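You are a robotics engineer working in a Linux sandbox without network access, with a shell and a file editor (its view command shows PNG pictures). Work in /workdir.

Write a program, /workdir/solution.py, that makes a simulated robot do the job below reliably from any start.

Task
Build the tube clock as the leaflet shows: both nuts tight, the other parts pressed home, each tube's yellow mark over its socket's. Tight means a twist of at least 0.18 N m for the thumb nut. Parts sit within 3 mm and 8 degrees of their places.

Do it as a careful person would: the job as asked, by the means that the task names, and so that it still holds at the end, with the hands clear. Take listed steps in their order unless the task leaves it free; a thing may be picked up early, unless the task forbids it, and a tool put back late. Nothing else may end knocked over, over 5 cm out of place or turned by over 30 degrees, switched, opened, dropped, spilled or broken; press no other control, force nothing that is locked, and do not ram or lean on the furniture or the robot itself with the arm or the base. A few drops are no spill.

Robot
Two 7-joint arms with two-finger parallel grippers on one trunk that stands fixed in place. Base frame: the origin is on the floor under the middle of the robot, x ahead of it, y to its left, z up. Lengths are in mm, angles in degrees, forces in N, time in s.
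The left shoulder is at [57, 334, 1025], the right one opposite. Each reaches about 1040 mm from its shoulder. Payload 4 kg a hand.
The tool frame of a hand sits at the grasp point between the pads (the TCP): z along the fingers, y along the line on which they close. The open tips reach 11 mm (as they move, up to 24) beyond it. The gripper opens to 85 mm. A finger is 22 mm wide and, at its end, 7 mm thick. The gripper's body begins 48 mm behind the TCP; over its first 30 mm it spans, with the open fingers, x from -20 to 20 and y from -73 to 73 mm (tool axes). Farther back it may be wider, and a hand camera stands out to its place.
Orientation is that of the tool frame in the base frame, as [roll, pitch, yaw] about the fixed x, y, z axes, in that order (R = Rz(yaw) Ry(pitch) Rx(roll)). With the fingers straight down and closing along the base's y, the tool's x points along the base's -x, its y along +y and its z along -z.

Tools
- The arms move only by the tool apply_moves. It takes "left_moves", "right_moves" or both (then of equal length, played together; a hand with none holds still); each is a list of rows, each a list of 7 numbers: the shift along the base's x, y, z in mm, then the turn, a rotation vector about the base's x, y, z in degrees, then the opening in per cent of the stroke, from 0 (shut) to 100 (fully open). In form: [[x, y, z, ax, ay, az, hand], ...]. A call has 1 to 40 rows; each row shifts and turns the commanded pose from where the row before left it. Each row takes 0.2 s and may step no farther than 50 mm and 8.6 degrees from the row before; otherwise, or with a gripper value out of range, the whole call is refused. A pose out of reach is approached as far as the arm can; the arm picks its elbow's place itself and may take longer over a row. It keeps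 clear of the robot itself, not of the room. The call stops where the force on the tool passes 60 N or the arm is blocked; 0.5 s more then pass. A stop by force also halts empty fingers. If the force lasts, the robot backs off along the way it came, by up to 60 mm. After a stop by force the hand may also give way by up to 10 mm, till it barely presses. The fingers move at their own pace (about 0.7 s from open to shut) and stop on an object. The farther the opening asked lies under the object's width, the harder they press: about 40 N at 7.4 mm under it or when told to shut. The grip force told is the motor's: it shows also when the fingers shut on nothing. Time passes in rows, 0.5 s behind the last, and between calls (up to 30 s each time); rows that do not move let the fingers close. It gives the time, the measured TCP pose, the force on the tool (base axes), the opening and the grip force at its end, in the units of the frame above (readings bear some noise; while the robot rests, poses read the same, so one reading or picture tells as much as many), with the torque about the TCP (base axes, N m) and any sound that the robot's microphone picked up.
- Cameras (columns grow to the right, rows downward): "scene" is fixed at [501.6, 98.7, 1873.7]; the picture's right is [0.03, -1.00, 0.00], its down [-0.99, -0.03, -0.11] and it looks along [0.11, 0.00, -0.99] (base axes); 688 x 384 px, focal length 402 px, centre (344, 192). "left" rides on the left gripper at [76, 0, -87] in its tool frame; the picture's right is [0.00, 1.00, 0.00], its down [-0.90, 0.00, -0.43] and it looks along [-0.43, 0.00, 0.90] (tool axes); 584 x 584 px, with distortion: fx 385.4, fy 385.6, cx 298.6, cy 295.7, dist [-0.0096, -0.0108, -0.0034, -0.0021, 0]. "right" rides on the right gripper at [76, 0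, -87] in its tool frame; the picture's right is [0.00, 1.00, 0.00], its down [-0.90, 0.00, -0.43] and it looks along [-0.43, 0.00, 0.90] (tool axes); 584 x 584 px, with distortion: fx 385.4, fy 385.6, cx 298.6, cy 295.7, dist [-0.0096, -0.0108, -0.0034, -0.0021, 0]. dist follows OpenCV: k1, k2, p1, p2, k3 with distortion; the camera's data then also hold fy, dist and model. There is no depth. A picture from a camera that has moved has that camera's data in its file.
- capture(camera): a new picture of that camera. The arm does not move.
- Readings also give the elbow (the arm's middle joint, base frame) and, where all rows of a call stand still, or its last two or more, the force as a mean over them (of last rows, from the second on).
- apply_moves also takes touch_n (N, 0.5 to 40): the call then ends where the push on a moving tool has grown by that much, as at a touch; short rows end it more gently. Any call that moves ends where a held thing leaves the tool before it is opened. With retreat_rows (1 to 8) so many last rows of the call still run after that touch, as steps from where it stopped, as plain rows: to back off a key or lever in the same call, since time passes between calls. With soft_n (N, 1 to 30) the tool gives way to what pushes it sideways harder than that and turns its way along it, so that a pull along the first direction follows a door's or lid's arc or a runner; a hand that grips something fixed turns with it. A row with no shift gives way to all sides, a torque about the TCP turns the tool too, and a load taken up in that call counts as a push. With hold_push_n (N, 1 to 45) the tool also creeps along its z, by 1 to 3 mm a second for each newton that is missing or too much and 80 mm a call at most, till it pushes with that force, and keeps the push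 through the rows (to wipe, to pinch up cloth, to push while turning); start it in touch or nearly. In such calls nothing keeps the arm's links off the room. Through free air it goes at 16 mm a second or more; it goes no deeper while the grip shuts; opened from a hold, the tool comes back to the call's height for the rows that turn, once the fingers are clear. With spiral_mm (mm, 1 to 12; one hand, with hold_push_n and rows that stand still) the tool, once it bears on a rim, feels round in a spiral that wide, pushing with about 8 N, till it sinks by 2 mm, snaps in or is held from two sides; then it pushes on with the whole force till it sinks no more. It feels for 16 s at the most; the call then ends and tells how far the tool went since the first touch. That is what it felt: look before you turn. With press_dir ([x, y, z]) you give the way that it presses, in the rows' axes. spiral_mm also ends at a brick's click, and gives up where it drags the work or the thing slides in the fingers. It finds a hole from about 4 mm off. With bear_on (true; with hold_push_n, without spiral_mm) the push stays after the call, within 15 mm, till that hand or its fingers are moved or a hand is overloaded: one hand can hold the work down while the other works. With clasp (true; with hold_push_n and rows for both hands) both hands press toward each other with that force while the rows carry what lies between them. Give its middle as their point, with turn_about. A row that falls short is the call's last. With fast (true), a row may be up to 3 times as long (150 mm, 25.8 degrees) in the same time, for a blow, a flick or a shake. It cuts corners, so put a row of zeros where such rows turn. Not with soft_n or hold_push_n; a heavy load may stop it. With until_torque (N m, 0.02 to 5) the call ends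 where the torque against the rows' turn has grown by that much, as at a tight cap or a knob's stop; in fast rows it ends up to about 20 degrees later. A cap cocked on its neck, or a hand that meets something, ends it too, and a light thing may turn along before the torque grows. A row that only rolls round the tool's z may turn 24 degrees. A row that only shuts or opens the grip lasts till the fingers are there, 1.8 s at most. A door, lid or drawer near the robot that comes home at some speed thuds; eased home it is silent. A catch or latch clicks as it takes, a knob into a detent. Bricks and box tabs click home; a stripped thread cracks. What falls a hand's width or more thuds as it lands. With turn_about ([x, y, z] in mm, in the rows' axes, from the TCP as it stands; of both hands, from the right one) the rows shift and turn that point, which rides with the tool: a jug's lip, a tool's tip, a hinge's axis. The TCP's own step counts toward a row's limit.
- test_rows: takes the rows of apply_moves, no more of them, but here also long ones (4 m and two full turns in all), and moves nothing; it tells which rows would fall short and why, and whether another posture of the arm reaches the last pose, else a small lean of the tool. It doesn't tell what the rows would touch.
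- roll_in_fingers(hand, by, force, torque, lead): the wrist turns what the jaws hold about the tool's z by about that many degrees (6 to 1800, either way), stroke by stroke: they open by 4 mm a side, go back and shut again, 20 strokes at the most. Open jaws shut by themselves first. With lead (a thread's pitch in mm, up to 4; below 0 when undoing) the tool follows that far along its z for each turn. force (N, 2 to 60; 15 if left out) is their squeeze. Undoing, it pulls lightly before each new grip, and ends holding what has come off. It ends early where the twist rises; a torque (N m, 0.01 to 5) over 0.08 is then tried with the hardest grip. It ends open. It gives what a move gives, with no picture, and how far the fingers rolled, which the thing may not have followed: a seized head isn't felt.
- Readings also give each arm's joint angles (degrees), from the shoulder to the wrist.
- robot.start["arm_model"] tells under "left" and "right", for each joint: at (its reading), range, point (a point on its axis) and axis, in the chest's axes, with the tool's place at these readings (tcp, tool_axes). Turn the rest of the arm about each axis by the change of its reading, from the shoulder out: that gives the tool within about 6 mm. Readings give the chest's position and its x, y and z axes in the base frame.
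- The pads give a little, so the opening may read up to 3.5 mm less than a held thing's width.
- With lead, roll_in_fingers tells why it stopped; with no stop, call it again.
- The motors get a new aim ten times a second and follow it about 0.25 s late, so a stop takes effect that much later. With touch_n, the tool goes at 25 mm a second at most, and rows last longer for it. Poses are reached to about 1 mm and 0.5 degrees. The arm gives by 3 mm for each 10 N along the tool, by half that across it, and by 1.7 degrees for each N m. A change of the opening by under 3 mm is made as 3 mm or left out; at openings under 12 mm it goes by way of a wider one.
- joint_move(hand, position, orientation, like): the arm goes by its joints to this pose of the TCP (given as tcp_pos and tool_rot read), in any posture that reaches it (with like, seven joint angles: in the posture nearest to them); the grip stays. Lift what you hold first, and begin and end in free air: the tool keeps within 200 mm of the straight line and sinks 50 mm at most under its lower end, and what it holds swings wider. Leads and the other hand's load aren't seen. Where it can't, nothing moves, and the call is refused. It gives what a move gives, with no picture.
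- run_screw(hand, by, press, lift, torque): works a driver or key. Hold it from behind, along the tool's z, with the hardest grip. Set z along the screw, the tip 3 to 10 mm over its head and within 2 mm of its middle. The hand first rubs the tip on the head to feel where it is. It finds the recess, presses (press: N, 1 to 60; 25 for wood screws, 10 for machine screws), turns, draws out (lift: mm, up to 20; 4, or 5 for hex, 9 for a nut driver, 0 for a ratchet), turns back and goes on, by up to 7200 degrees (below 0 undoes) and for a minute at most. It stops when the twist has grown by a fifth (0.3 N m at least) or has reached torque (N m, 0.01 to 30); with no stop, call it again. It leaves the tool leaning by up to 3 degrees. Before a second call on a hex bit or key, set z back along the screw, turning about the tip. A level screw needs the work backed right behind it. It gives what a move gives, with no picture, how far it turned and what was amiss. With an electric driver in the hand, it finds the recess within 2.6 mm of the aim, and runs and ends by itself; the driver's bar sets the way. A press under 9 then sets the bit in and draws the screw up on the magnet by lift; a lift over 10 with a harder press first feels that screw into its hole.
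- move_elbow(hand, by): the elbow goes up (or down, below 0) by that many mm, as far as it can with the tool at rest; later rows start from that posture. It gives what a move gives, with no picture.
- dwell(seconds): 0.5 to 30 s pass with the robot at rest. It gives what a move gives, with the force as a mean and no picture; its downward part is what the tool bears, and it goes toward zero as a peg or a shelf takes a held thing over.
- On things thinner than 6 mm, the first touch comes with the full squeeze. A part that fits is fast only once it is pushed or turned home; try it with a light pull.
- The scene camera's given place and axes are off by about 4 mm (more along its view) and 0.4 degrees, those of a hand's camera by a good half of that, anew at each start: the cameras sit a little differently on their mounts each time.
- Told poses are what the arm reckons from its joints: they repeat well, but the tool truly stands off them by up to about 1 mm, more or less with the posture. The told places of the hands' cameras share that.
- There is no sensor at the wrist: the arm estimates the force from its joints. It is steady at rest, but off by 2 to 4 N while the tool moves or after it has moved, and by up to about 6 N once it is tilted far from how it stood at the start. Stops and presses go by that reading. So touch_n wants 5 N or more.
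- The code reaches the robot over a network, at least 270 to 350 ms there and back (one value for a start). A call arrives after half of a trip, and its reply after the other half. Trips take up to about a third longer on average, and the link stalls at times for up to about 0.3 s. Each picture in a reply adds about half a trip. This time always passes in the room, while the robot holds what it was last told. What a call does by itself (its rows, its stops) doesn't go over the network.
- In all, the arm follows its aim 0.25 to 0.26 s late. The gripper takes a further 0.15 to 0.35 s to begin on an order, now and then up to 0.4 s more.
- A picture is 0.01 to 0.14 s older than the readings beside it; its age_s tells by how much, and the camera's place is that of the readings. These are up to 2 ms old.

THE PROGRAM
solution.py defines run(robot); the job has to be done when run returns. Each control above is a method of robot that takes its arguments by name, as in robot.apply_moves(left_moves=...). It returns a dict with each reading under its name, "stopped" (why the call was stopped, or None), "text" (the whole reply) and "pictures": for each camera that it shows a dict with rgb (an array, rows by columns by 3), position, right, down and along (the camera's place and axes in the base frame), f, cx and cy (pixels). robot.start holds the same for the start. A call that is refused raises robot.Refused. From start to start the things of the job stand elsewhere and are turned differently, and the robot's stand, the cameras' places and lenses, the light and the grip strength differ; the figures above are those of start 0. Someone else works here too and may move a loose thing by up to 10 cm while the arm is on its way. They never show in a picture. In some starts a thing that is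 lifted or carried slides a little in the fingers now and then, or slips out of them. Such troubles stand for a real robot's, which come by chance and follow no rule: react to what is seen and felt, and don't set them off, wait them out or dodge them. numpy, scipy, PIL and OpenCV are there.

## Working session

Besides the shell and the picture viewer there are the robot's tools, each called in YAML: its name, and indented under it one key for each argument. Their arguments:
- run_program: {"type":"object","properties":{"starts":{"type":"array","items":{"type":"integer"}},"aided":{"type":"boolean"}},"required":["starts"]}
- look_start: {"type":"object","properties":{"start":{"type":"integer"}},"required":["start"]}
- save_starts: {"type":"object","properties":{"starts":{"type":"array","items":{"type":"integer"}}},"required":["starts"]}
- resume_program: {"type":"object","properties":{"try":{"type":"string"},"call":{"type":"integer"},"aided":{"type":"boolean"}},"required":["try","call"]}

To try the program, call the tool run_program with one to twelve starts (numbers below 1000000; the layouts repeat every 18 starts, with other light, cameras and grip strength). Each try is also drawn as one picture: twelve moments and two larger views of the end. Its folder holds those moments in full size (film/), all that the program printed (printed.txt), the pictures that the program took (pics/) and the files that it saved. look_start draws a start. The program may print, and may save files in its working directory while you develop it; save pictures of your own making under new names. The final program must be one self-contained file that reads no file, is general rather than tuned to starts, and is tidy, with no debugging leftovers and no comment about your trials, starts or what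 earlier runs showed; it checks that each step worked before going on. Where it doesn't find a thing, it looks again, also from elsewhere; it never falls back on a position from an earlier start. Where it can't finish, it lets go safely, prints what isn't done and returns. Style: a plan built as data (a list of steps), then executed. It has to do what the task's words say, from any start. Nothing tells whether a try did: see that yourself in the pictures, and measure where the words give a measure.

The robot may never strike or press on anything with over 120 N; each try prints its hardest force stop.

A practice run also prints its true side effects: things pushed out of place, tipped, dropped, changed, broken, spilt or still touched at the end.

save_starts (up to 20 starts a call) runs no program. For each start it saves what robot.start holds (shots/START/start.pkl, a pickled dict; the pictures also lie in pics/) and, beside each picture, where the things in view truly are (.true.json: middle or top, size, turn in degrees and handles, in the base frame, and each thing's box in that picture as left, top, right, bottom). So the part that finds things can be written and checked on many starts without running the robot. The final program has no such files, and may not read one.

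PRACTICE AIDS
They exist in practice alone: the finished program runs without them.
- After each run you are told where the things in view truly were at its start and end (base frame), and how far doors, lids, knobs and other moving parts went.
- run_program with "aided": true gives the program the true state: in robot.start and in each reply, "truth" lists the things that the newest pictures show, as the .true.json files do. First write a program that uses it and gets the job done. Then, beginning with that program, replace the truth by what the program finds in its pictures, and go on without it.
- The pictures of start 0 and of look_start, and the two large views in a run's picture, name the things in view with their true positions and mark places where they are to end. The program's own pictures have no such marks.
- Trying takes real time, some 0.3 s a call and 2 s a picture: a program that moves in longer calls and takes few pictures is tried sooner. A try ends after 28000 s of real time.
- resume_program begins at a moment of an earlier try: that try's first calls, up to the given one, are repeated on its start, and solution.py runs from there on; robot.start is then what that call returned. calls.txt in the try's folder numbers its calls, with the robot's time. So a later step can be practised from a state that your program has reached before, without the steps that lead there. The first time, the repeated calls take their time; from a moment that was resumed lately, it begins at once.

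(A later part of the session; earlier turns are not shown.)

View /workdir/pics/sc0.png

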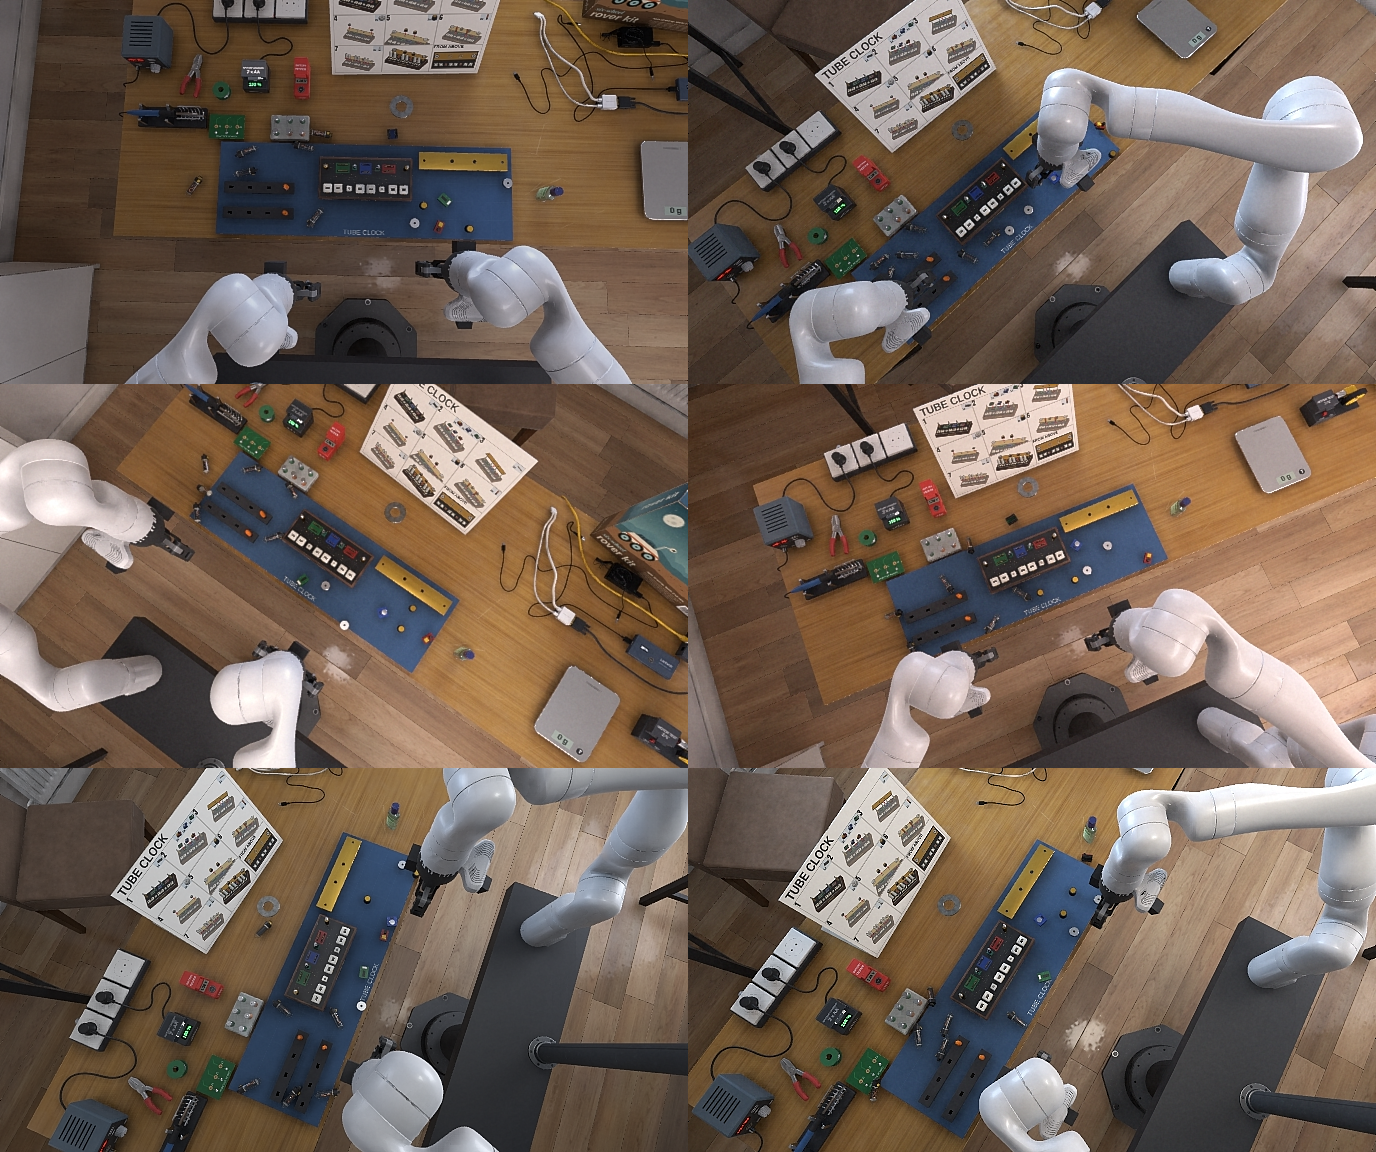

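View /workdir/pics/sc1.png

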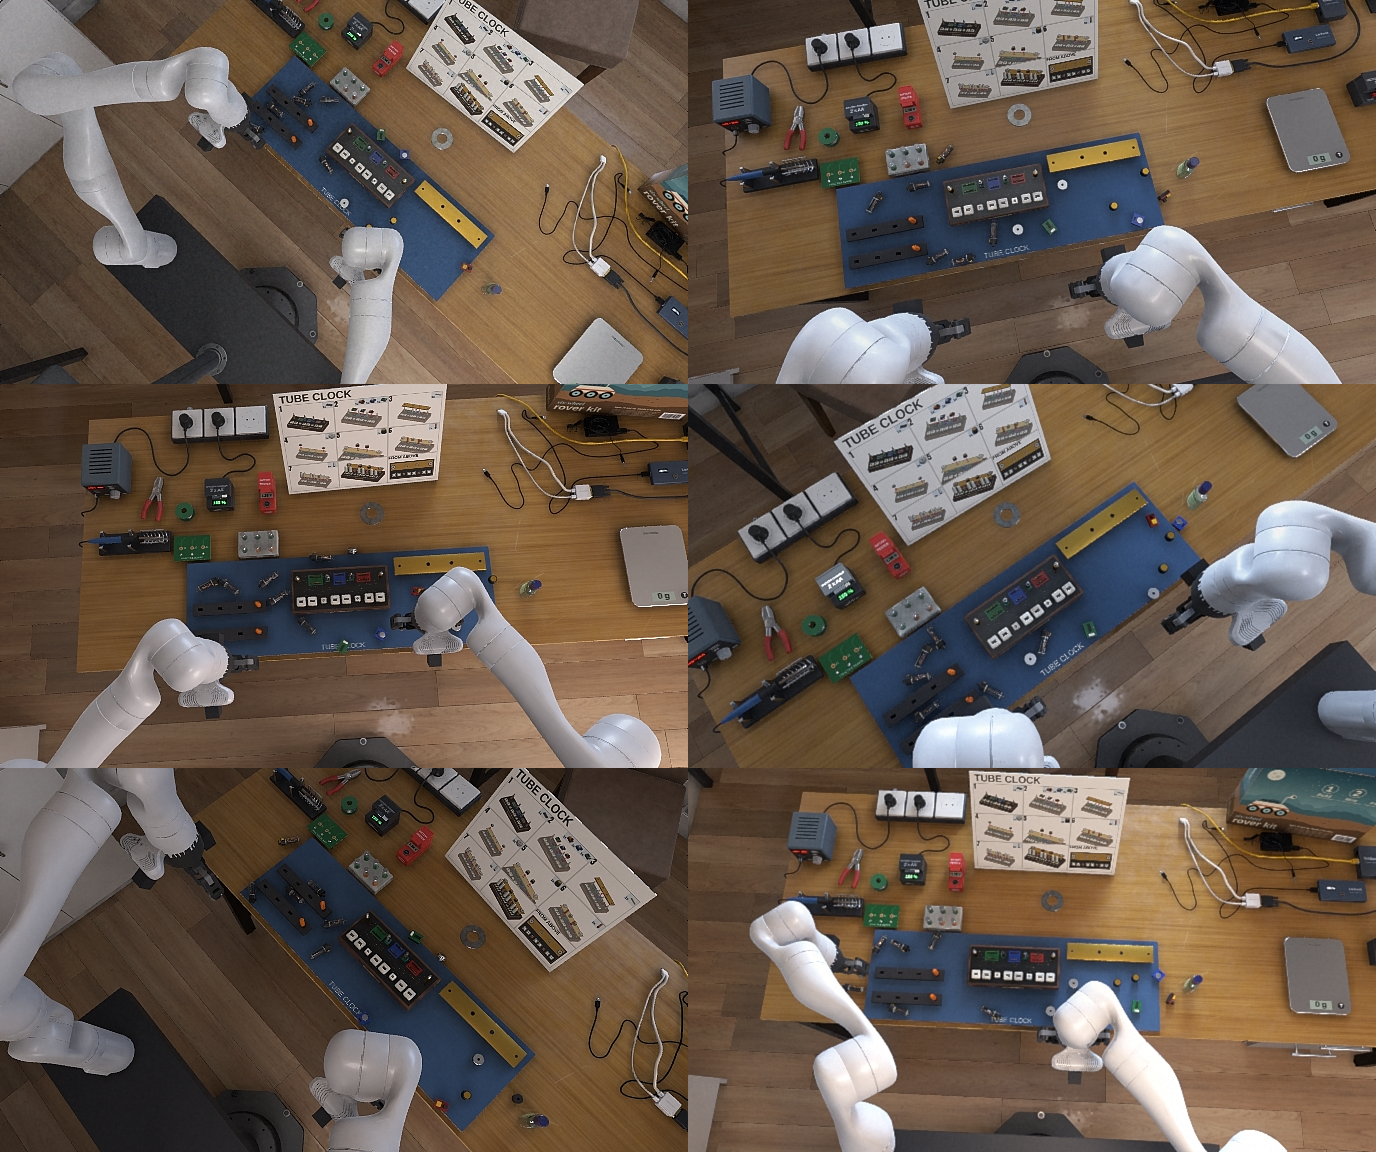

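View /workdir/pics/sc2.png

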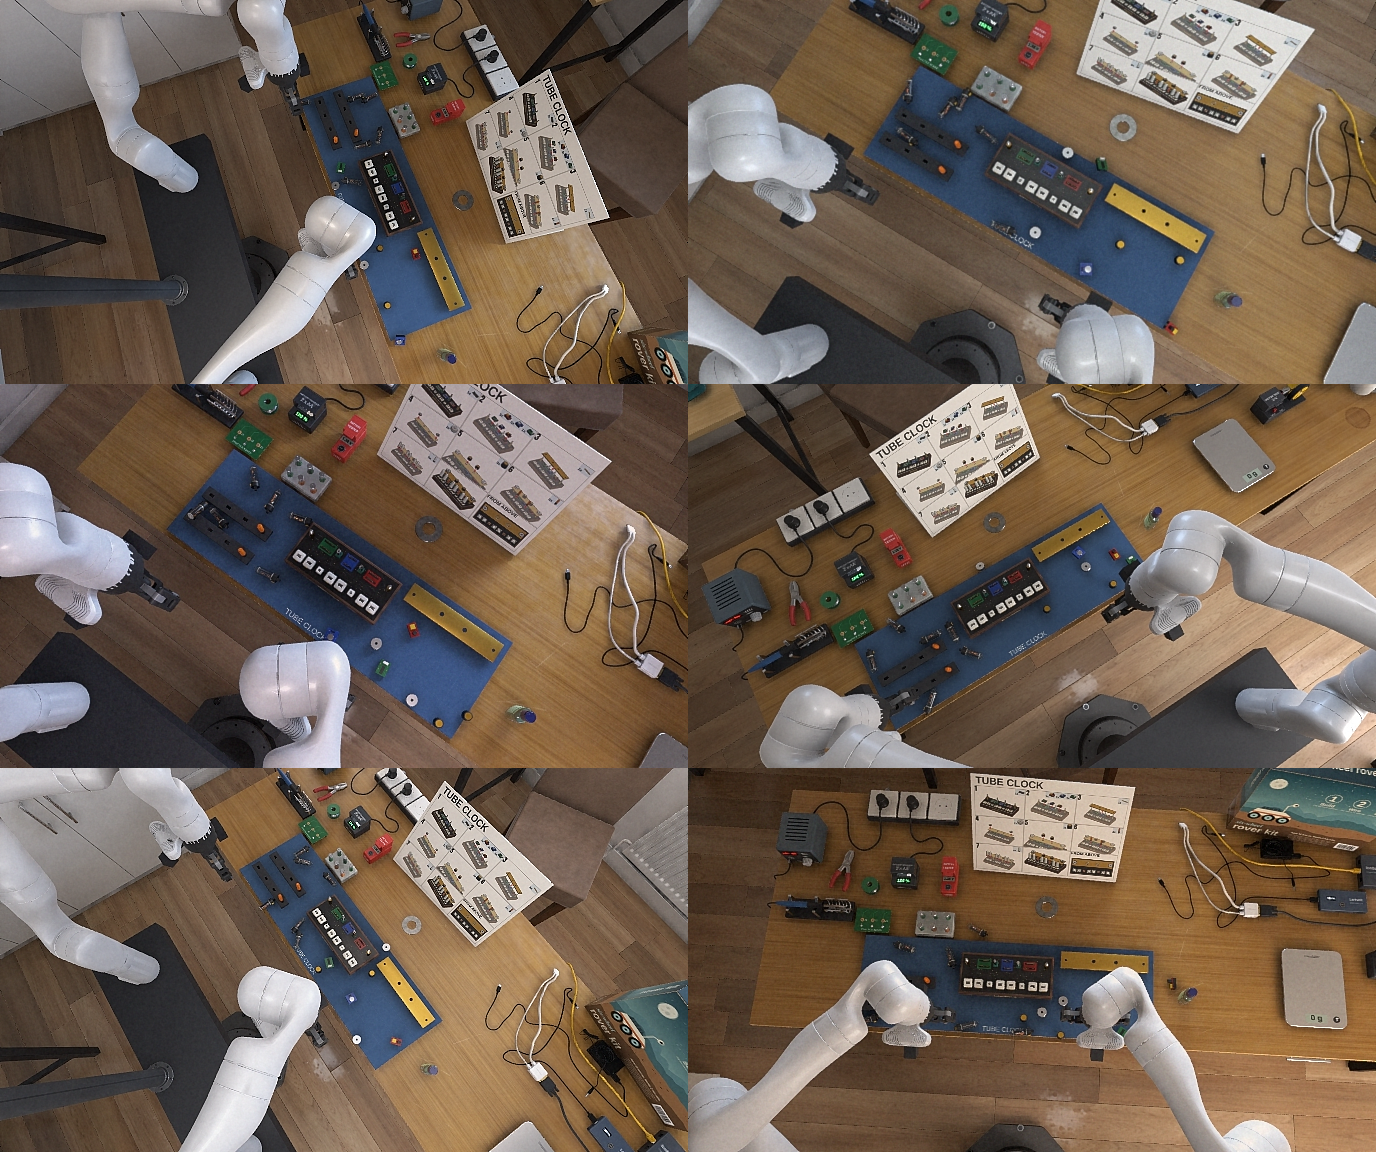

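```bash
cd /workdir; python3 -c "
import json,pickle
for i in range(18):
    T={}
    d=pickle.load(open(f'shots/{i}/start.pkl','rb'))
    print('--',i,d['left_tcp_pos'],d['left_tool_rot'],d['right_tcp_pos'],d['right_tool_rot'],d['chest position'], 'f',d['pictures']['scene']['f'],d['pictures']['left']['f'],d['pictures']['right']['f'], d['pictures']['left']['rgb'].shape)
    t=json.load(open(f'shots/{i}/pics/000_scene.true.json'))['things']
    print('; '.join('%s %d,%d,%d y%d t%d'%(x['name'].split()[0] if 'module' in x['name'] else x['name'].split()[1],*x['centre'],x['yaw'],x['tilt']) for x in sorted(t,key=lambda x:x['name'])))
"
```

```text
-- 0 [404.9, 217.1, 1085.3] [-180.0, -0.1, 179.9] [447.3, -107.0, 1061.1] [-180.0, 0.0, 179.9] [-0.0, -0.0, 1024.7] f 402.0 385.4 385.4 (584, 584, 3)
lamp 562,264,793 y-90 t0; lamp 632,264,793 y-90 t0; plate 717,-220,776 y-90 t0; driver 610,-171,770 y-132 t0; tube 554,184,772 y-118 t91; tube 674,384,772 y-175 t91; tube 733,382,772 y-148 t91; tube 749,223,772 y175 t91; tube 632,529,760 y58 t91; tube 791,179,766 y-3 t77; power 535,-155,773 y156 t0; knob 532,-237,770 y96 t0; knob 593,-112,770 y140 t0; nut 544,-87,769 y25 t0; nut 660,-343,769 y175 t0; timer 796,-26,757 y5 t180
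-- 1 [502.4, 206.5, 1016.8] [-180.0, 0.0, -180.0] [503.1, -206.8, 1036.3] [179.9, 0.1, 179.9] [-0.1, -0.1, 1025.0] f 374.2 385.4 385.4 (584, 584, 3)
lamp 512,164,793 y-90 t0; lamp 582,164,793 y-90 t0; plate 667,-320,776 y-90 t0; driver 510,-372,770 y-93 t0; tube 682,143,772 y-144 t91; tube 640,208,772 y-135 t91; tube 515,4,772 y98 t91; tube 628,282,772 y-57 t91; tube 520,86,772 y-158 t91; tube 679,275,772 y-91 t91; power 547,-469,769 y-126 t35; knob 568,-326,770 y87 t0; knob 457,-429,770 y-117 t0; nut 503,-129,769 y-89 t0; nut 496,-49,769 y-153 t0; timer 522,-251,769 y-93 t0
-- 2 [437.6, 323.2, 1110.2] [180.0, 0.1, -179.9] [374.7, -32.1, 1094.4] [-180.0, 0.0, 180.0] [0.0, 0.1, 1024.9] f 372.8 385.4 385.4 (584, 584, 3)
lamp 562,314,793 y-90 t0; lamp 632,314,793 y-90 t0; plate 717,-170,776 y-90 t0; driver 541,107,770 y162 t0; tube 732,440,772 y-141 t91; tube 522,490,772 y-57 t91; tube 597,256,772 y-135 t91; tube 663,572,760 y141 t91; tube 747,296,772 y-34 t91; tube 594,516,770 y114 t69; power 612,-292,773 y-23 t0; knob 659,-207,770 y18 t0; knob 590,-212,770 y-4 t0; nut 504,-71,769 y109 t0; nut 567,41,769 y118 t0; timer 599,-142,769 y137 t0
-- 3 [499.4, 215.4, 1032.3] [-179.9, 0.1, -179.9] [447.0, -103.4, 1115.4] [-179.9, 0.0, -179.9] [0.0, -0.1, 1024.6] f 376.1 385.4 385.4 (584, 584, 3)
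lamp 612,214,793 y-90 t0; lamp 682,214,793 y-90 t0; plate 767,-270,776 y-90 t0; driver 848,-15,757 y-80 t175; tube 710,421,768 y66 t111; tube 822,133,768 y22 t113; tube 573,156,772 y27 t91; tube 738,240,772 y-66 t91; tube 622,44,772 y-44 t91; tube 584,399,772 y105 t91; power 577,-350,773 y145 t0; knob 604,-9,770 y-114 t0; knob 600,-120,770 y-131 t0; nut 658,-251,769 y-67 t0; nut 612,-164,769 y162 t0; timer 696,-165,769 y124 t0
-- 4 [403.3, 221.4, 1111.2] [-180.0, 0.1, -180.0] [433.4, -155.8, 1110.0] [179.9, 0.0, 179.8] [0.1, -0.0, 1024.8] f 376.6 385.4 385.4 (584, 584, 3)
lamp 512,214,793 y-90 t0; lamp 582,214,793 y-90 t0; plate 667,-270,776 y-90 t0; driver 490,-19,770 y-77 t0; tube 547,365,772 y-10 t91; tube 661,161,772 y-115 t91; tube 810,-27,760 y159 t91; tube 660,379,772 y-49 t91; tube 513,131,772 y57 t91; tube 461,321,771 y-61 t90; power 475,-142,773 y-83 t0; knob 560,-226,770 y-90 t0; knob 453,-357,770 y-66 t0; nut 462,73,769 y-18 t0; nut 502,-367,769 y109 t0; timer 469,-190,769 y-66 t0
-- 5 [478.8, 257.2, 1042.4] [-180.0, 0.0, -180.0] [517.5, -164.4, 1023.1] [-179.9, -0.1, 179.9] [0.2, -0.0, 1024.7] f 421.8 385.4 385.4 (584, 584, 3)
lamp 612,264,793 y-90 t0; lamp 682,264,793 y-90 t0; plate 767,-220,776 y-90 t0; driver 583,-3,770 y46 t0; tube 790,305,772 y-149 t91; tube 715,296,772 y3 t91; tube 822,196,767 y-8 t111; tube 740,238,772 y5 t91; tube 584,136,772 y-105 t91; tube 809,476,766 y39 t108; power 655,-384,759 y25 t115; knob 636,-261,770 y139 t0; knob 626,-187,770 y70 t0; nut 560,-274,769 y-137 t0; nut 574,-155,769 y25 t0; timer 674,-140,769 y-106 t0
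-- 6 [459.4, 289.4, 1095.4] [179.9, 0.2, -180.0] [445.3, -115.4, 1044.4] [-180.0, 0.0, 179.9] [-0.0, -0.0, 1024.9] f 496.5 385.4 385.4 (584, 584, 3)
lamp 562,264,793 y-90 t0; lamp 632,264,793 y-90 t0; plate 717,-220,776 y-90 t0; driver 756,90,770 y37 t0; tube 594,375,772 y-170 t91; tube 731,275,772 y-128 t91; tube 512,384,772 y-171 t91; tube 708,352,772 y74 t91; tube 575,145,772 y-22 t91; tube 668,340,772 y-163 t91; power 633,-357,773 y-67 t0; knob 525,-73,770 y165 t0; knob 589,-112,770 y-102 t0; nut 528,28,769 y-67 t0; nut 505,-194,769 y4 t0; timer 759,-2,769 y38 t0
-- 7 [420.8, 185.4, 1106.7] [180.0, 0.1, -179.9] [441.2, -128.7, 1072.3] [179.9, 0.1, -180.0] [0.0, -0.1, 1024.7] f 424.1 385.4 385.4 (584, 584, 3)
lamp 612,264,793 y-90 t0; lamp 682,264,793 y-90 t0; plate 767,-220,776 y-90 t0; driver 604,-69,770 y-153 t0; tube 751,364,772 y-137 t91; tube 855,163,760 y-138 t91; tube 617,74,772 y-94 t91; tube 775,240,772 y-6 t91; tube 566,163,772 y13 t91; tube 585,218,772 y13 t91; power 625,-382,760 y114 t90; knob 625,-241,770 y-124 t0; knob 698,-343,770 y94 t0; nut 613,12,769 y83 t0; nut 705,-123,769 y-136 t0; timer 578,-293,769 y57 t0
-- 8 [460.1, 288.8, 1076.0] [-180.0, 0.1, 179.8] [528.9, -123.3, 1014.0] [180.0, 0.1, 180.0] [-0.1, -0.1, 1024.9] f 527.5 385.4 385.4 (584, 584, 3)
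lamp 562,264,793 y-90 t0; lamp 632,264,793 y-90 t0; plate 717,-220,776 y-90 t0; driver 513,51,770 y-34 t0; tube 702,236,772 y-58 t91; tube 697,401,772 y116 t91; tube 687,341,772 y-129 t91; tube 571,141,772 y-134 t91; tube 652,213,772 y-61 t91; tube 754,93,772 y-99 t91; power 647,-155,773 y81 t0; knob 667,-358,770 y82 t0; knob 513,-328,770 y-94 t0; nut 771,10,762 y-22 t57; nut 548,-246,769 y167 t0; timer 539,-49,769 y59 t0
-- 9 [473.0, 268.9, 1087.9] [180.0, 0.1, -179.6] [447.9, -105.2, 1031.5] [180.0, 0.1, -180.0] [-0.1, -0.1, 1025.0] f 454.2 385.4 385.4 (584, 584, 3)
lamp 562,314,793 y-90 t0; lamp 632,314,793 y-90 t0; plate 717,-170,776 y-90 t0; driver 531,11,770 y160 t0; tube 598,405,772 y-88 t91; tube 703,351,772 y120 t91; tube 668,383,772 y-31 t91; tube 723,304,772 y1 t91; tube 568,115,772 y131 t91; tube 551,269,772 y-150 t91; power 653,-276,773 y-18 t0; knob 596,-283,770 y86 t0; knob 544,-218,770 y-158 t0; nut 557,159,769 y-138 t0; nut 511,-159,769 y-18 t0; timer 609,-330,757 y-168 t0
-- 10 [467.1, 355.4, 1085.0] [-180.0, 0.1, 179.9] [441.5, -128.7, 1046.1] [179.9, 0.1, 179.9] [-0.0, 0.1, 1024.9] f 450.5 385.4 385.4 (584, 584, 3)
lamp 612,264,793 y-90 t0; lamp 682,264,793 y-90 t0; plate 767,-220,776 y-90 t0; driver 810,47,770 y104 t0; tube 597,183,772 y-107 t91; tube 654,346,772 y-15 t91; tube 578,434,772 y142 t91; tube 759,492,760 y-118 t91; tube 711,327,772 y173 t91; tube 680,216,772 y-111 t91; power 558,-286,773 y-67 t0; knob 701,-397,758 y11 t180; knob 617,-310,770 y-31 t0; nut 697,-273,769 y64 t0; nut 822,-35,762 y-72 t54; timer 563,-18,769 y162 t0
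-- 11 [519.1, 489.6, 1011.1] [180.0, 0.0, 179.9] [373.4, -44.4, 1088.2] [180.0, 0.0, 180.0] [-0.1, -0.1, 1024.8] f 527.5 385.4 385.4 (584, 584, 3)
lamp 512,314,793 y-90 t0; lamp 582,314,793 y-90 t0; plate 667,-170,776 y-90 t0; driver 516,-244,770 y175 t0; tube 667,485,772 y-109 t91; tube 680,333,772 y-118 t91; tube 476,409,772 y174 t91; tube 484,160,772 y-16 t91; tube 536,544,762 y-3 t88; tube 665,431,772 y-15 t91; power 543,-345,760 y152 t90; knob 582,-191,770 y-34 t0; knob 598,-242,770 y9 t0; nut 574,-68,769 y57 t0; nut 493,-7,769 y104 t0; timer 609,-307,769 y-39 t0
-- 12 [461.5, 286.8, 1110.0] [-179.9, 0.1, -180.0] [451.1, -88.6, 1053.2] [179.9, 0.0, 179.9] [-0.0, -0.1, 1024.9] f 376.5 385.4 385.4 (584, 584, 3)
lamp 562,264,793 y-90 t0; lamp 632,264,793 y-90 t0; plate 717,-220,776 y-90 t0; driver 548,180,770 y-121 t0; tube 684,395,772 y-79 t91; tube 728,378,772 y-73 t91; tube 505,438,771 y84 t90; tube 703,239,772 y-42 t91; tube 566,124,772 y-111 t91; tube 641,228,772 y-102 t91; power 666,-155,773 y-97 t0; knob 530,-264,770 y83 t0; knob 571,-102,770 y157 t0; nut 512,129,769 y-65 t0; nut 508,-132,769 y144 t0; timer 529,-368,764 y-22 t35
-- 13 [441.9, 316.7, 1099.8] [-180.0, 0.0, -180.0] [437.1, -143.0, 1072.6] [180.0, 0.0, 179.9] [0.0, -0.1, 1024.9] f 502.8 385.4 385.4 (584, 584, 3)
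lamp 562,264,793 y-90 t0; lamp 632,264,793 y-90 t0; plate 717,-220,776 y-90 t0; driver 769,-51,767 y35 t32; tube 692,445,772 y-53 t91; tube 691,223,772 y-180 t91; tube 592,388,772 y0 t91; tube 735,318,772 y106 t91; tube 519,77,772 y-179 t91; tube 700,341,772 y91 t91; power 514,-375,767 y82 t30; knob 622,-180,770 y-172 t0; knob 659,-316,770 y38 t0; nut 547,5,769 y-144 t0; nut 750,33,769 y-150 t0; timer 533,-139,769 y117 t0
-- 14 [412.3, 203.7, 1093.5] [-180.0, 0.0, 180.0] [449.3, -97.7, 1048.4] [180.0, 0.0, -180.0] [-0.0, 0.1, 1024.8] f 454.4 385.4 385.4 (584, 584, 3)
lamp 562,214,793 y-90 t0; lamp 632,214,793 y-90 t0; plate 717,-270,776 y-90 t0; driver 540,-200,770 y9 t0; tube 711,162,772 y175 t91; tube 730,317,772 y-38 t91; tube 557,143,772 y-179 t91; tube 598,323,772 y159 t91; tube 709,241,772 y-73 t91; tube 580,369,784 y-84 t63; power 650,-207,773 y-128 t0; knob 564,-409,770 y15 t0; knob 514,-366,770 y99 t0; nut 575,-156,769 y0 t0; nut 520,-291,769 y166 t0; timer 530,-63,769 y13 t0
-- 15 [520.6, 419.8, 1017.1] [-179.9, 0.0, 179.9] [447.4, -104.9, 1079.9] [-180.0, 0.0, -180.0] [0.1, 0.1, 1025.0] f 394.4 385.4 385.4 (584, 584, 3)
lamp 562,314,793 y-90 t0; lamp 632,314,793 y-90 t0; plate 717,-170,776 y-90 t0; driver 557,-278,770 y-1 t0; tube 518,396,772 y-128 t91; tube 693,484,772 y-109 t91; tube 748,388,772 y106 t92; tube 571,245,772 y-57 t91; tube 667,317,772 y-11 t91; tube 648,262,772 y-99 t91; power 603,-247,773 y0 t0; knob 568,6,770 y174 t0; knob 531,-192,770 y37 t0; nut 614,-154,769 y-107 t0; nut 774,103,759 y-67 t24; timer 662,-161,769 y15 t0
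-- 16 [459.8, 290.0, 1081.6] [-180.0, 0.0, 180.0] [434.7, -149.5, 1075.0] [180.0, 0.0, 180.0] [-0.1, -0.2, 1024.8] f 333.9 385.4 385.4 (584, 584, 3)
lamp 562,264,793 y-90 t0; lamp 632,264,793 y-90 t0; plate 717,-220,776 y-90 t0; driver 573,-5,770 y-111 t0; tube 529,116,772 y-53 t91; tube 562,160,772 y-64 t91; tube 702,348,772 y-130 t91; tube 717,386,772 y-97 t91; tube 510,284,772 y106 t92; tube 740,237,772 y-2 t91; power 603,-327,773 y-52 t0; knob 666,-113,770 y118 t0; knob 532,-4,770 y89 t0; nut 755,-69,769 y20 t0; nut 507,-254,769 y-149 t0; timer 566,-140,769 y84 t0
-- 17 [501.7, 209.7, 1039.3] [-179.9, 0.0, 180.0] [518.8, -162.4, 1029.8] [180.0, 0.1, 179.9] [-0.0, -0.1, 1024.8] f 527.5 385.4 385.4 (584, 584, 3)
lamp 562,264,793 y-90 t0; lamp 632,264,793 y-90 t0; plate 717,-220,776 y-90 t0; driver 521,-270,770 y148 t0; tube 708,211,772 y-60 t91; tube 519,149,772 y16 t91; tube 728,341,772 y-23 t91; tube 795,145,760 y-29 t91; tube 518,422,772 y27 t91; tube 509,0,772 y19 t91; power 670,-411,760 y2 t90; knob 508,-107,770 y-106 t0; knob 549,-4,770 y-13 t0; nut 567,-53,769 y149 t0; nut 601,-109,769 y68 t0; timer 633,-258,769 y-44 t0
```

```bash
cd /workdir; mkdir -p dev; cat > solution.py <<'EOF'
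import numpy as np, cv2, os, sys, json
from scipy.spatial.transform import Rotation as Rot
CAMP=np.array([76,0,-87.]); CAMA=np.array([-0.4275,0,0.904]); CAMD=np.array([-0.904,0,-0.4275])
def pose(r,h): return np.array(r[h+'_tcp_pos']), Rot.from_euler('xyz',r[h+'_tool_rot'],degrees=True).as_matrix()
def rows(p0,R0,p1,R1,g):
    rv=Rot.from_matrix(R1@R0.T).as_rotvec(degrees=True); d=p1-p0
    n=int(max(1,np.ceil(np.linalg.norm(d)/45),np.ceil(np.linalg.norm(rv)/8)))
    return [list(d/n)+list(rv/n)+[g]]*n
def campose(cam,target,xdir=(1,0,0)):
    a=np.array(target,float)-cam; a/=np.linalg.norm(a)
    d=np.array(xdir,float); d-=a*(a@d); d/=np.linalg.norm(d)
    r=np.cross(d,a)
    R=np.array([r,d,a]).T@np.array([[0,1,0],CAMD,CAMA])
    return np.array(cam)-R@CAMP,R
def run(robot):
    r=robot.start
    print(os.getcwd(), os.listdir('.'), sys.version)
    print([a for a in dir(robot) if not a.startswith('_')])
    def go(h,p,R,g=100):
        nonlocal r
        p0,R0=pose(r,h)
        r=robot.apply_moves(**{h+'_moves':rows(p0,R0,np.array(p),R,g)})
        print(h,np.round(p),r[h+'_tcp_pos'],r[h+'_tool_rot'],r['stopped'],r['t'],list(r['pictures']))
    def shot(h,name):
        c=robot.capture(camera=h)
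        im=c['pictures'][h]['rgb']
        cv2.imwrite(name+'.png',im[::-1,::-1,::-1])
        return c
    go('right',*campose([800,-65,1120],[1060,-65,850],(1,0,1)))
    print(r['text'])
    c=shot('right','leaf'); print(c['text']); print(c.keys())
    for i,(y,z) in enumerate([(60,0),(-65,0),(-190,0),(-190,1),(-65,1),(60,1)]):
        t=np.array([1020+z*70,y,800+z*95.])
        go('right',*campose(t+[-140,0,130],t,(1,0,1)))
        shot('right','leaf%d'%i)
    go('right',*campose([600,40,1000],[680,40,780]))
    shot('right','base')
    for i,y in enumerate([120,40,-40]):
        go('right',*campose([620,y,940],[680,y,780]))
        shot('right','base%d'%i)
EOF
```

```text
(no output)
```

run_program:
  starts: [0]

```text
start 0: the program ran to its end; ended at 28 s after 22 calls; force stops 0; side effects: none; picture: runs/002_start0/film.png
truly, at the start (base frame, mm): cover plate middle [717.0, -220.0, 776.0], turned -90.0 degrees; driver module middle [610.0, -171.0, 770.0], turned -132.0 degrees; timer module middle [796.0, -26.0, 757.0], turned 5.0 degrees; power module middle [535.0, -155.0, 773.0], turned 156.0 degrees; thumb nut middle [544.0, -87.0, 769.0], turned 25.0 degrees; setting knob middle [532.0, -237.0, 770.0], turned 96.0 degrees; colon lamp middle [562.0, 264.0, 793.0], turned -90.0 degrees; thumb nut middle [660.0, -343.0, 769.0], turned 175.0 degrees; setting knob middle [593.0, -112.0, 770.0], turned 140.0 degrees; colon lamp middle [632.0, 264.0, 793.0], turned -90.0 degrees; number tube middle [554.0, 184.0, 772.0], turned -118.0 degrees; number tube middle [674.0, 384.0, 772.0], turned -175.0 degrees; number tube middle [733.0, 382.0, 772.0], turned -148.0 degrees; number tube middle [749.0, 223.0, 772.0], turned 175.0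 degrees; number tube middle [632.0, 529.0, 760.0], turned 58.0 degrees; number tube middle [791.0, 179.0, 766.0], turned -3.0 degrees
truly, at the end (base frame, mm): cover plate middle [717.0, -220.0, 776.0], turned -90.0 degrees; driver module middle [610.0, -171.0, 770.0], turned -132.0 degrees; timer module middle [796.0, -26.0, 757.0], turned 5.0 degrees; power module middle [535.0, -155.0, 773.0], turned 156.0 degrees; thumb nut middle [544.0, -87.0, 769.0], turned 25.0 degrees; colon lamp middle [562.0, 264.0, 793.0], turned -90.0 degrees; thumb nut middle [660.0, -343.0, 769.0], turned 175.0 degrees; setting knob middle [593.0, -112.0, 770.0], turned 140.0 degrees; colon lamp middle [632.0, 264.0, 793.0], turned -90.0 degrees; number tube middle [554.0, 184.0, 772.0], turned -118.0 degrees; number tube middle [674.0, 384.0, 772.0], turned -175.0 degrees; number tube middle [733.0, 382.0, 772.0], turned -148.0 degrees; number tube middle [749.0, 223.0, 772.0], turned 175.0 degrees; number tube middle [632.0, 529.0, 760.0], turned 58.0 degrees; number tube middle [791.0, 179.0, 766.0], turned -3.0 degrees; clock base middle [662.0, 50.0, 799.0], turned -90.0 degrees
/workdir/runs/002_start0 ['.link', 'solution.py', 'printed.txt', 'pics'] 3.13.15 (main, Aug  5 2026, 12:25:43) [GCC 15.3.0]
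['Refused', 'start']
right [ 900.  -65. 1062.] [725.6, -81.8, 1060.5] [179.9, 11.6, -180.0] None 2.8 []
t: 2.8
left_tcp_pos: [404.9, 217.0, 1085.3]
left_tool_rot: [-180.0, -0.1, 179.9]
left_contact_force: [0.1, 0.9, 0.0]
left_torque: [-0.16, -0.03, 0.0]
left_width: 85.1
left_gripper_force: 0.1
left_joint angles: [-38.3, 26.8, -85.3, 89.9, 26.6, 88.0, 132.6]
left_elbow: [197.0, 452.9, 1403.0]
right_tcp_pos: [725.6, -81.8, 1060.5]
right_tool_rot: [179.9, 11.6, -180.0]
right_contact_force: [-1.3, -0.3, -1.9]
right_torque: [0.23, -0.36, 0.11]
right_width: 85.1
right_gripper_force: 0.1
right_joint angles: [21.9, 61.9, -18.4, 2.4, 22.5, 105.0, 158.9]
right_elbow: [406.1, -197.0, 1224.8]
right hand out of reach, approached as far as the arm can: row 7 (row 7: joint 4 at its end (1 is at the shoulder); short by 9.0 mm and 0.0 degrees)
right joints allow a turn about the tool's z of: [330.0, -10.0]
chest position: [-0.0, -0.0, 1024.7]
chest axes: [[1.0, 0.0, 0.0], [0.0, 1.0, 0.0], [0.0, 0.0, 1.0]]
taken
dict_keys(['stopped', 'text', 'taken', 'pictures'])
right [983.  60. 877.] [732.3, -77.7, 1055.0] [179.9, 12.5, -180.0] None 4.9 []
right [983. -65. 877.] [740.2, -78.0, 1047.3] [179.8, 13.1, -180.0] None 6.7 []
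right [ 983. -190.  877.] [760.4, -89.3, 1030.7] [179.8, 14.3, 180.0] None 9.2 []
right [1053. -190.  972.] [764.7, -91.3, 1029.0] [179.6, 14.7, 180.0] None 11.3 []
right [1053.  -65.  972.] [767.6, -91.4, 1028.0] [179.6, 15.1, 180.0] None 13.4 []
right [1053.   60.  972.] [769.4, -90.2, 1026.7] [179.5, 15.3, 180.0] None 15.3 []
right [668.  40. 906.] [731.6, -45.1, 982.8] [179.4, 8.6, -179.9] None 19.4 []
right [689. 120. 847.] [725.3, -30.3, 969.0] [179.4, 7.7, 179.9] None 22.2 []
right [689.  40. 847.] [714.3, -13.1, 937.9] [179.4, 5.1, -179.7] None 25.2 []
right [689. -40. 847.] [688.6, -40.5, 847.5] [179.5, -4.8, 180.0] None 27.3 []
```

```bash
cd /workdir; ls runs/002_start0 runs/002_start0/pics; cat runs/002_start0/calls.txt | head; ls -la runs/002_start0/.link
```

```text
runs/002_start0:
base.png
base0.png
base1.png
base2.png
calls.txt
film
film.png
leaf.png
leaf0.png
leaf1.png
leaf2.png
leaf3.png
leaf4.png
leaf5.png
pics
printed.txt
solution.py

runs/002_start0/pics:
000_left.json
000_left.png
000_right.json
000_right.png
000_scene.json
000_scene.png
002_right.json
002_right.png
004_right.json
004_right.png
007_right.json
007_right.png
009_right.json
009_right.png
012_right.json
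012_right.png
014_right.json
014_right.png
016_right.json
016_right.png
019_right.json
019_right.png
021_right.json
021_right.png
024_right.json
024_right.png
026_right.json
026_right.png
1 2.8 s apply_moves
2 3.2 s capture
3 4.9 s apply_moves
4 5.3 s capture
5 6.7 s apply_moves
6 7.1 s capture
7 9.2 s apply_moves
8 9.6 s capture
9 11.3 s apply_moves
10 11.7 s capturels: cannot access 'runs/002_start0/.link': No such file or directory
```

View /workdir/runs/002_start0/film.png

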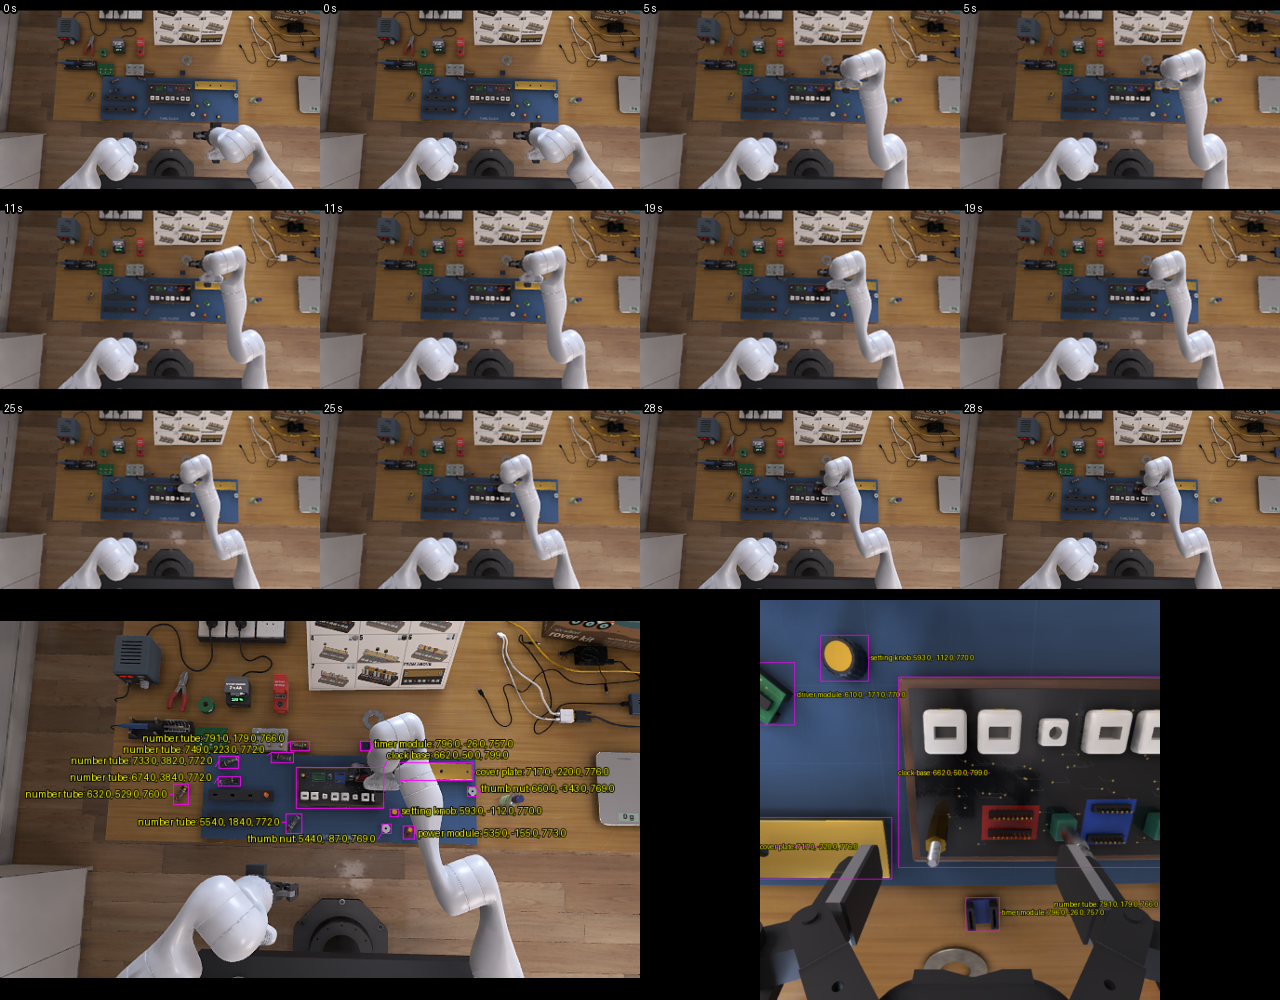

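View /workdir/runs/002_start0/leaf5.png

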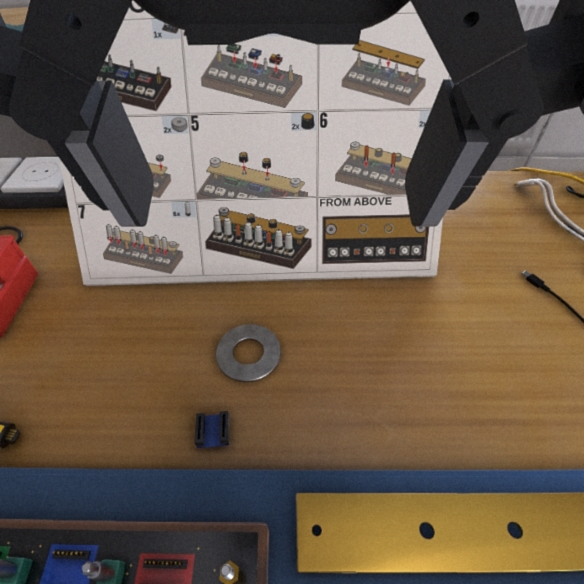

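View /workdir/runs/002_start0/base2.png

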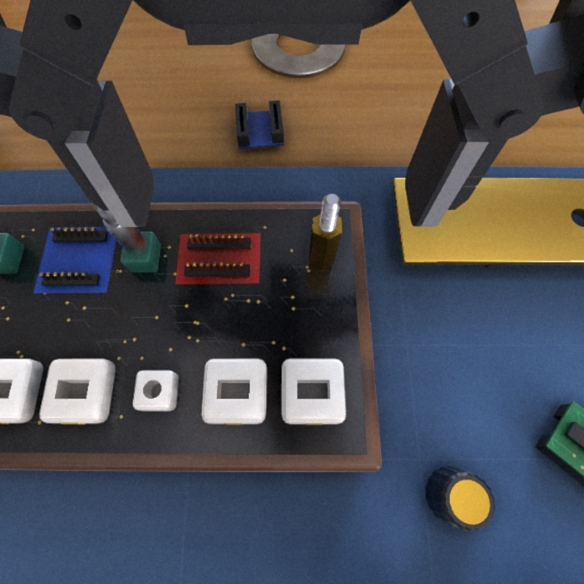

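```bash
cd /workdir; cat > dev/x.py <<'EOF'
"""exploration helpers"""
import numpy as np, cv2, os, sys, json, pickle
from scipy.spatial.transform import Rotation as Rot
CAMP=np.array([76,0,-87.]); CAMA=np.array([-0.4275,0,0.904]); CAMD=np.array([-0.904,0,-0.4275])
def pose(r,h): return np.array(r[h+'_tcp_pos']), Rot.from_euler('xyz',r[h+'_tool_rot'],degrees=True).as_matrix()
def rows(p0,R0,p1,R1,g,step=45):
    rv=Rot.from_matrix(R1@R0.T).as_rotvec(degrees=True); d=p1-p0
    n=int(max(1,np.ceil(np.linalg.norm(d)/step),np.ceil(np.linalg.norm(rv)/8)))
    return [[float(v) for v in list(d/n)+list(rv/n)+[g]]]*n
def campose(cam,target,xdir=(1,0,0)):
    a=np.array(target,float)-cam; a/=np.linalg.norm(a)
    d=np.array(xdir,float); d-=a*(a@d); d/=np.linalg.norm(d)
    r=np.cross(d,a)
    R=np.array([r,d,a]).T@np.array([[0,1,0],CAMD,CAMA])
    return np.array(cam)-R@CAMP,R
def down(yaw=0,tilt=0):
    return Rot.from_euler('z',yaw,degrees=True).as_matrix()@Rot.from_euler('y',-tilt,degrees=True).as_matrix()@np.diag([-1.,1,-1])
class X:
    def __init__(s,robot):
        s.robot=robot; s.r=robot.start
    def show(s,h,tag=''):
        r=s.r
        print(tag,h,r[h+'_tcp_pos'],r[h+'_tool_rot'],'F',r[h+'_contact_force'],'T',r[h+'_torque'],'w',r[h+'_width'],r[h+'_gripper_force'],r['stopped'],r['t'])
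        for l in r['text'].split('\n'):
            if not l.startswith(('left_','right_','t:','chest','right joints','left joints')): print('    ',l)
    def go(s,h,p,R,g=100,step=45,**k):
        p0,R0=pose(s.r,h)
        s.r=s.robot.apply_moves(**{h+'_moves':rows(p0,R0,np.array(p,float),R,g,step)},**k)
        s.show(h,str(np.round(p,1)))
    def mv(s,h,rws,**k):
        s.r=s.robot.apply_moves(**{h+'_moves':[[float(v) for v in x] for x in rws]},**k); s.show(h)
    def shot(s,h,name):
        c=s.robot.capture(camera=h)
        im=c['pictures'][h]['rgb']
        cv2.imwrite(name+'.png',im[::-1,::-1,::-1] if h!='scene' else im[:,:,::-1])
        pickle.dump({'pic':c['pictures'][h],'r':{k:v for k,v in s.r.items() if k!='pictures'},'truth':c.get('truth')},open(name+'.pkl','wb'))
        return c
EOF
cat > solution.py <<'EOF'
import sys; sys.path.insert(0,'/workdir/dev')
from x import *
def run(robot):
    x=X(robot)
    n=np.array([-np.sin(np.radians(62)),0,np.cos(np.radians(62))])
    up=np.array([np.cos(np.radians(62)),0,np.sin(np.radians(62))])
    o=np.array([983,-65,750.])
    x.go('right',[600,-120,1100],down(0,40))
    t=o+up*170
    x.go('right',*campose(t+[-290,0,60],t,(0,0,1)))
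    x.shot('right','leaf')
    for i,(y,z) in enumerate([(120,1),(0,1),(-120,1),(-120,0),(0,0),(120,0)]):
        t=o+up*(110+z*110)+[0,y,0]
        x.go('right',*campose(t+[-185,-y*0.3-20,60],t,(0,0,1)))
        x.shot('right','leaf%d'%i)
    x.go('right',[600,-120,1100],down(0,40))
EOF
```

```text
(no output)
```

run_program:
  starts: [0]
  aided: true

```text
start 0: the program ran to its end; ended at 23 s after 16 calls; force stops 0; side effects: none; picture: runs/003_start0/film.png
truly, at the start (base frame, mm): cover plate middle [717.0, -220.0, 776.0], turned -90.0 degrees; driver module middle [610.0, -171.0, 770.0], turned -132.0 degrees; timer module middle [796.0, -26.0, 757.0], turned 5.0 degrees; power module middle [535.0, -155.0, 773.0], turned 156.0 degrees; thumb nut middle [544.0, -87.0, 769.0], turned 25.0 degrees; setting knob middle [532.0, -237.0, 770.0], turned 96.0 degrees; colon lamp middle [562.0, 264.0, 793.0], turned -90.0 degrees; thumb nut middle [660.0, -343.0, 769.0], turned 175.0 degrees; setting knob middle [593.0, -112.0, 770.0], turned 140.0 degrees; colon lamp middle [632.0, 264.0, 793.0], turned -90.0 degrees; number tube middle [554.0, 184.0, 772.0], turned -118.0 degrees; number tube middle [674.0, 384.0, 772.0], turned -175.0 degrees; number tube middle [733.0, 382.0, 772.0], turned -148.0 degrees; number tube middle [749.0, 223.0, 772.0], turned 175.0 degrees; number tube middle [632.0, 529.0, 760.0], turned 58.0 degrees; number tube middle [791.0, 179.0, 766.0], turned -3.0 degrees
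truly, at the end (base frame, mm): cover plate middle [717.0, -220.0, 776.0], turned -90.0 degrees; driver module middle [610.0, -171.0, 770.0], turned -132.0 degrees; timer module middle [796.0, -26.0, 757.0], turned 5.0 degrees; power module middle [535.0, -155.0, 773.0], turned 156.0 degrees; thumb nut middle [544.0, -87.0, 769.0], turned 25.0 degrees; colon lamp middle [562.0, 264.0, 793.0], turned -90.0 degrees; thumb nut middle [660.0, -343.0, 769.0], turned 175.0 degrees; setting knob middle [593.0, -112.0, 770.0], turned 140.0 degrees; colon lamp middle [632.0, 264.0, 793.0], turned -90.0 degrees; number tube middle [554.0, 184.0, 772.0], turned -118.0 degrees; number tube middle [674.0, 384.0, 772.0], turned -175.0 degrees; number tube middle [733.0, 382.0, 772.0], turned -148.0 degrees; number tube middle [749.0, 223.0, 772.0], turned 175.0 degrees; number tube middle [632.0, 529.0, 760.0], turned 58.0 degrees; number tube middle [791.0, 179.0, 766.0], turned -3.0 degrees; clock base middle [662.0, 50.0, 799.0], turned -90.0 degrees
[ 600 -120 1100] right [599.0, -119.8, 1100.6] [179.9, 39.8, -179.8] F [-1.1, -0.5, -3.6] T [0.13, -0.54, 0.04] w 85.1 0.1 None 2.0
[888.  -65.  968.4] right [888.1, -66.2, 968.7] [-179.7, 53.1, -179.9] F [-0.2, 0.6, -4.1] T [-0.06, -0.56, -0.02] w 85.1 0.1 None 4.5
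[1011.8   32.5 1001.4] right [955.6, -11.5, 986.0] [-179.4, 50.4, -170.0] F [0.0, -0.2, -2.4] T [0.19, -0.23, 0.11] w 85.1 0.0 None 7.5
     right hand out of reach, approached as far as the arm can: row 3 (row 3: joint 4 at its end (1 is at the shoulder); short by 33.0 mm and 3.0 degrees)
[1016.1  -72.6 1000.1] right [956.9, -14.7, 986.0] [-179.4, 50.3, -170.0] F [-1.6, 0.6, -2.7] T [0.18, -0.47, 0.01] w 85.1 0.1 None 9.2
     right hand out of reach, approached as far as the arm can: row 1 (row 1: joint 4 at its end (1 is at the shoulder); short by 40.0 mm and 2.0 degrees)
[1016.3 -178.9 1000.1] right [963.3, -36.2, 987.9] [-179.9, 50.3, -172.2] F [-0.5, -0.5, -2.4] T [0.17, -0.35, 0.11] w 85.1 0.1 None 11.0
     right hand out of reach, approached as far as the arm can: row 1 (row 1: joint 4 at its end (1 is at the shoulder); short by 22.0 mm and 2.0 degrees)
[ 964.7 -178.9  902.9] right [964.1, -178.7, 903.5] [179.6, 46.9, 174.7] F [0.0, 1.3, -4.0] T [-0.14, -0.28, -0.09] w 85.1 0.1 None 13.6
[964.4 -72.6 903. ] right [964.6, -72.7, 902.0] [-179.7, 46.6, -173.8] F [-0.2, 1.1, -3.4] T [-0.01, -0.42, 0.02] w 85.1 0.0 None 15.7
[960.2  32.5 904.3] right [960.5, -12.8, 903.8] [-179.7, 47.4, -167.4] F [-1.2, -0.8, -2.5] T [0.2, -0.54, 0.18] w 85.1 0.0 None 18.3
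     right hand out of reach, approached as far as the arm can: row 2 (row 2: joint 4 at its end (1 is at the shoulder); short by 11.0 mm and 1.0 degrees)
[ 600 -120 1100] right [600.6, -119.4, 1099.1] [-180.0, 40.0, 179.7] F [-1.2, 0.5, -2.9] T [0.01, -0.47, 0.06] w 85.1 0.1 None 23.2
```

```bash
cd /workdir; cat > dev/m.py <<'EOF'
#!/usr/bin/env python3
"""montage: m.py out cols scale files[:x0,y0,x1,y1]..."""
import sys,cv2,numpy as np
out,cols,sc=sys.argv[1],int(sys.argv[2]),float(sys.argv[3])
ims=[]
for f in sys.argv[4:]:
    if ':' in f:
        f,b=f.split(':'); b=[int(v) for v in b.split(',')]; im=cv2.imread(f)[b[1]:b[3],b[0]:b[2]]
    else: im=cv2.imread(f)
    ims.append(cv2.resize(im,None,fx=sc,fy=sc,interpolation=cv2.INTER_CUBIC if sc>1 else cv2.INTER_AREA))
H=max(i.shape[0] for i in ims);W=max(i.shape[1] for i in ims)
n=(len(ims)+cols-1)//cols
M=np.zeros((n*H,cols*W,3),np.uint8)
for k,i in enumerate(ims): M[k//cols*H:k//cols*H+i.shape[0],k%cols*W:k%cols*W+i.shape[1]]=i
cv2.imwrite(out,M)
EOF
chmod +x dev/m.py; R=runs/003_start0; dev/m.py pics/a.png 2 1.2 $R/leaf.png $R/leaf0.png $R/leaf3.png $R/leaf5.png
```

```text
(no output)
```

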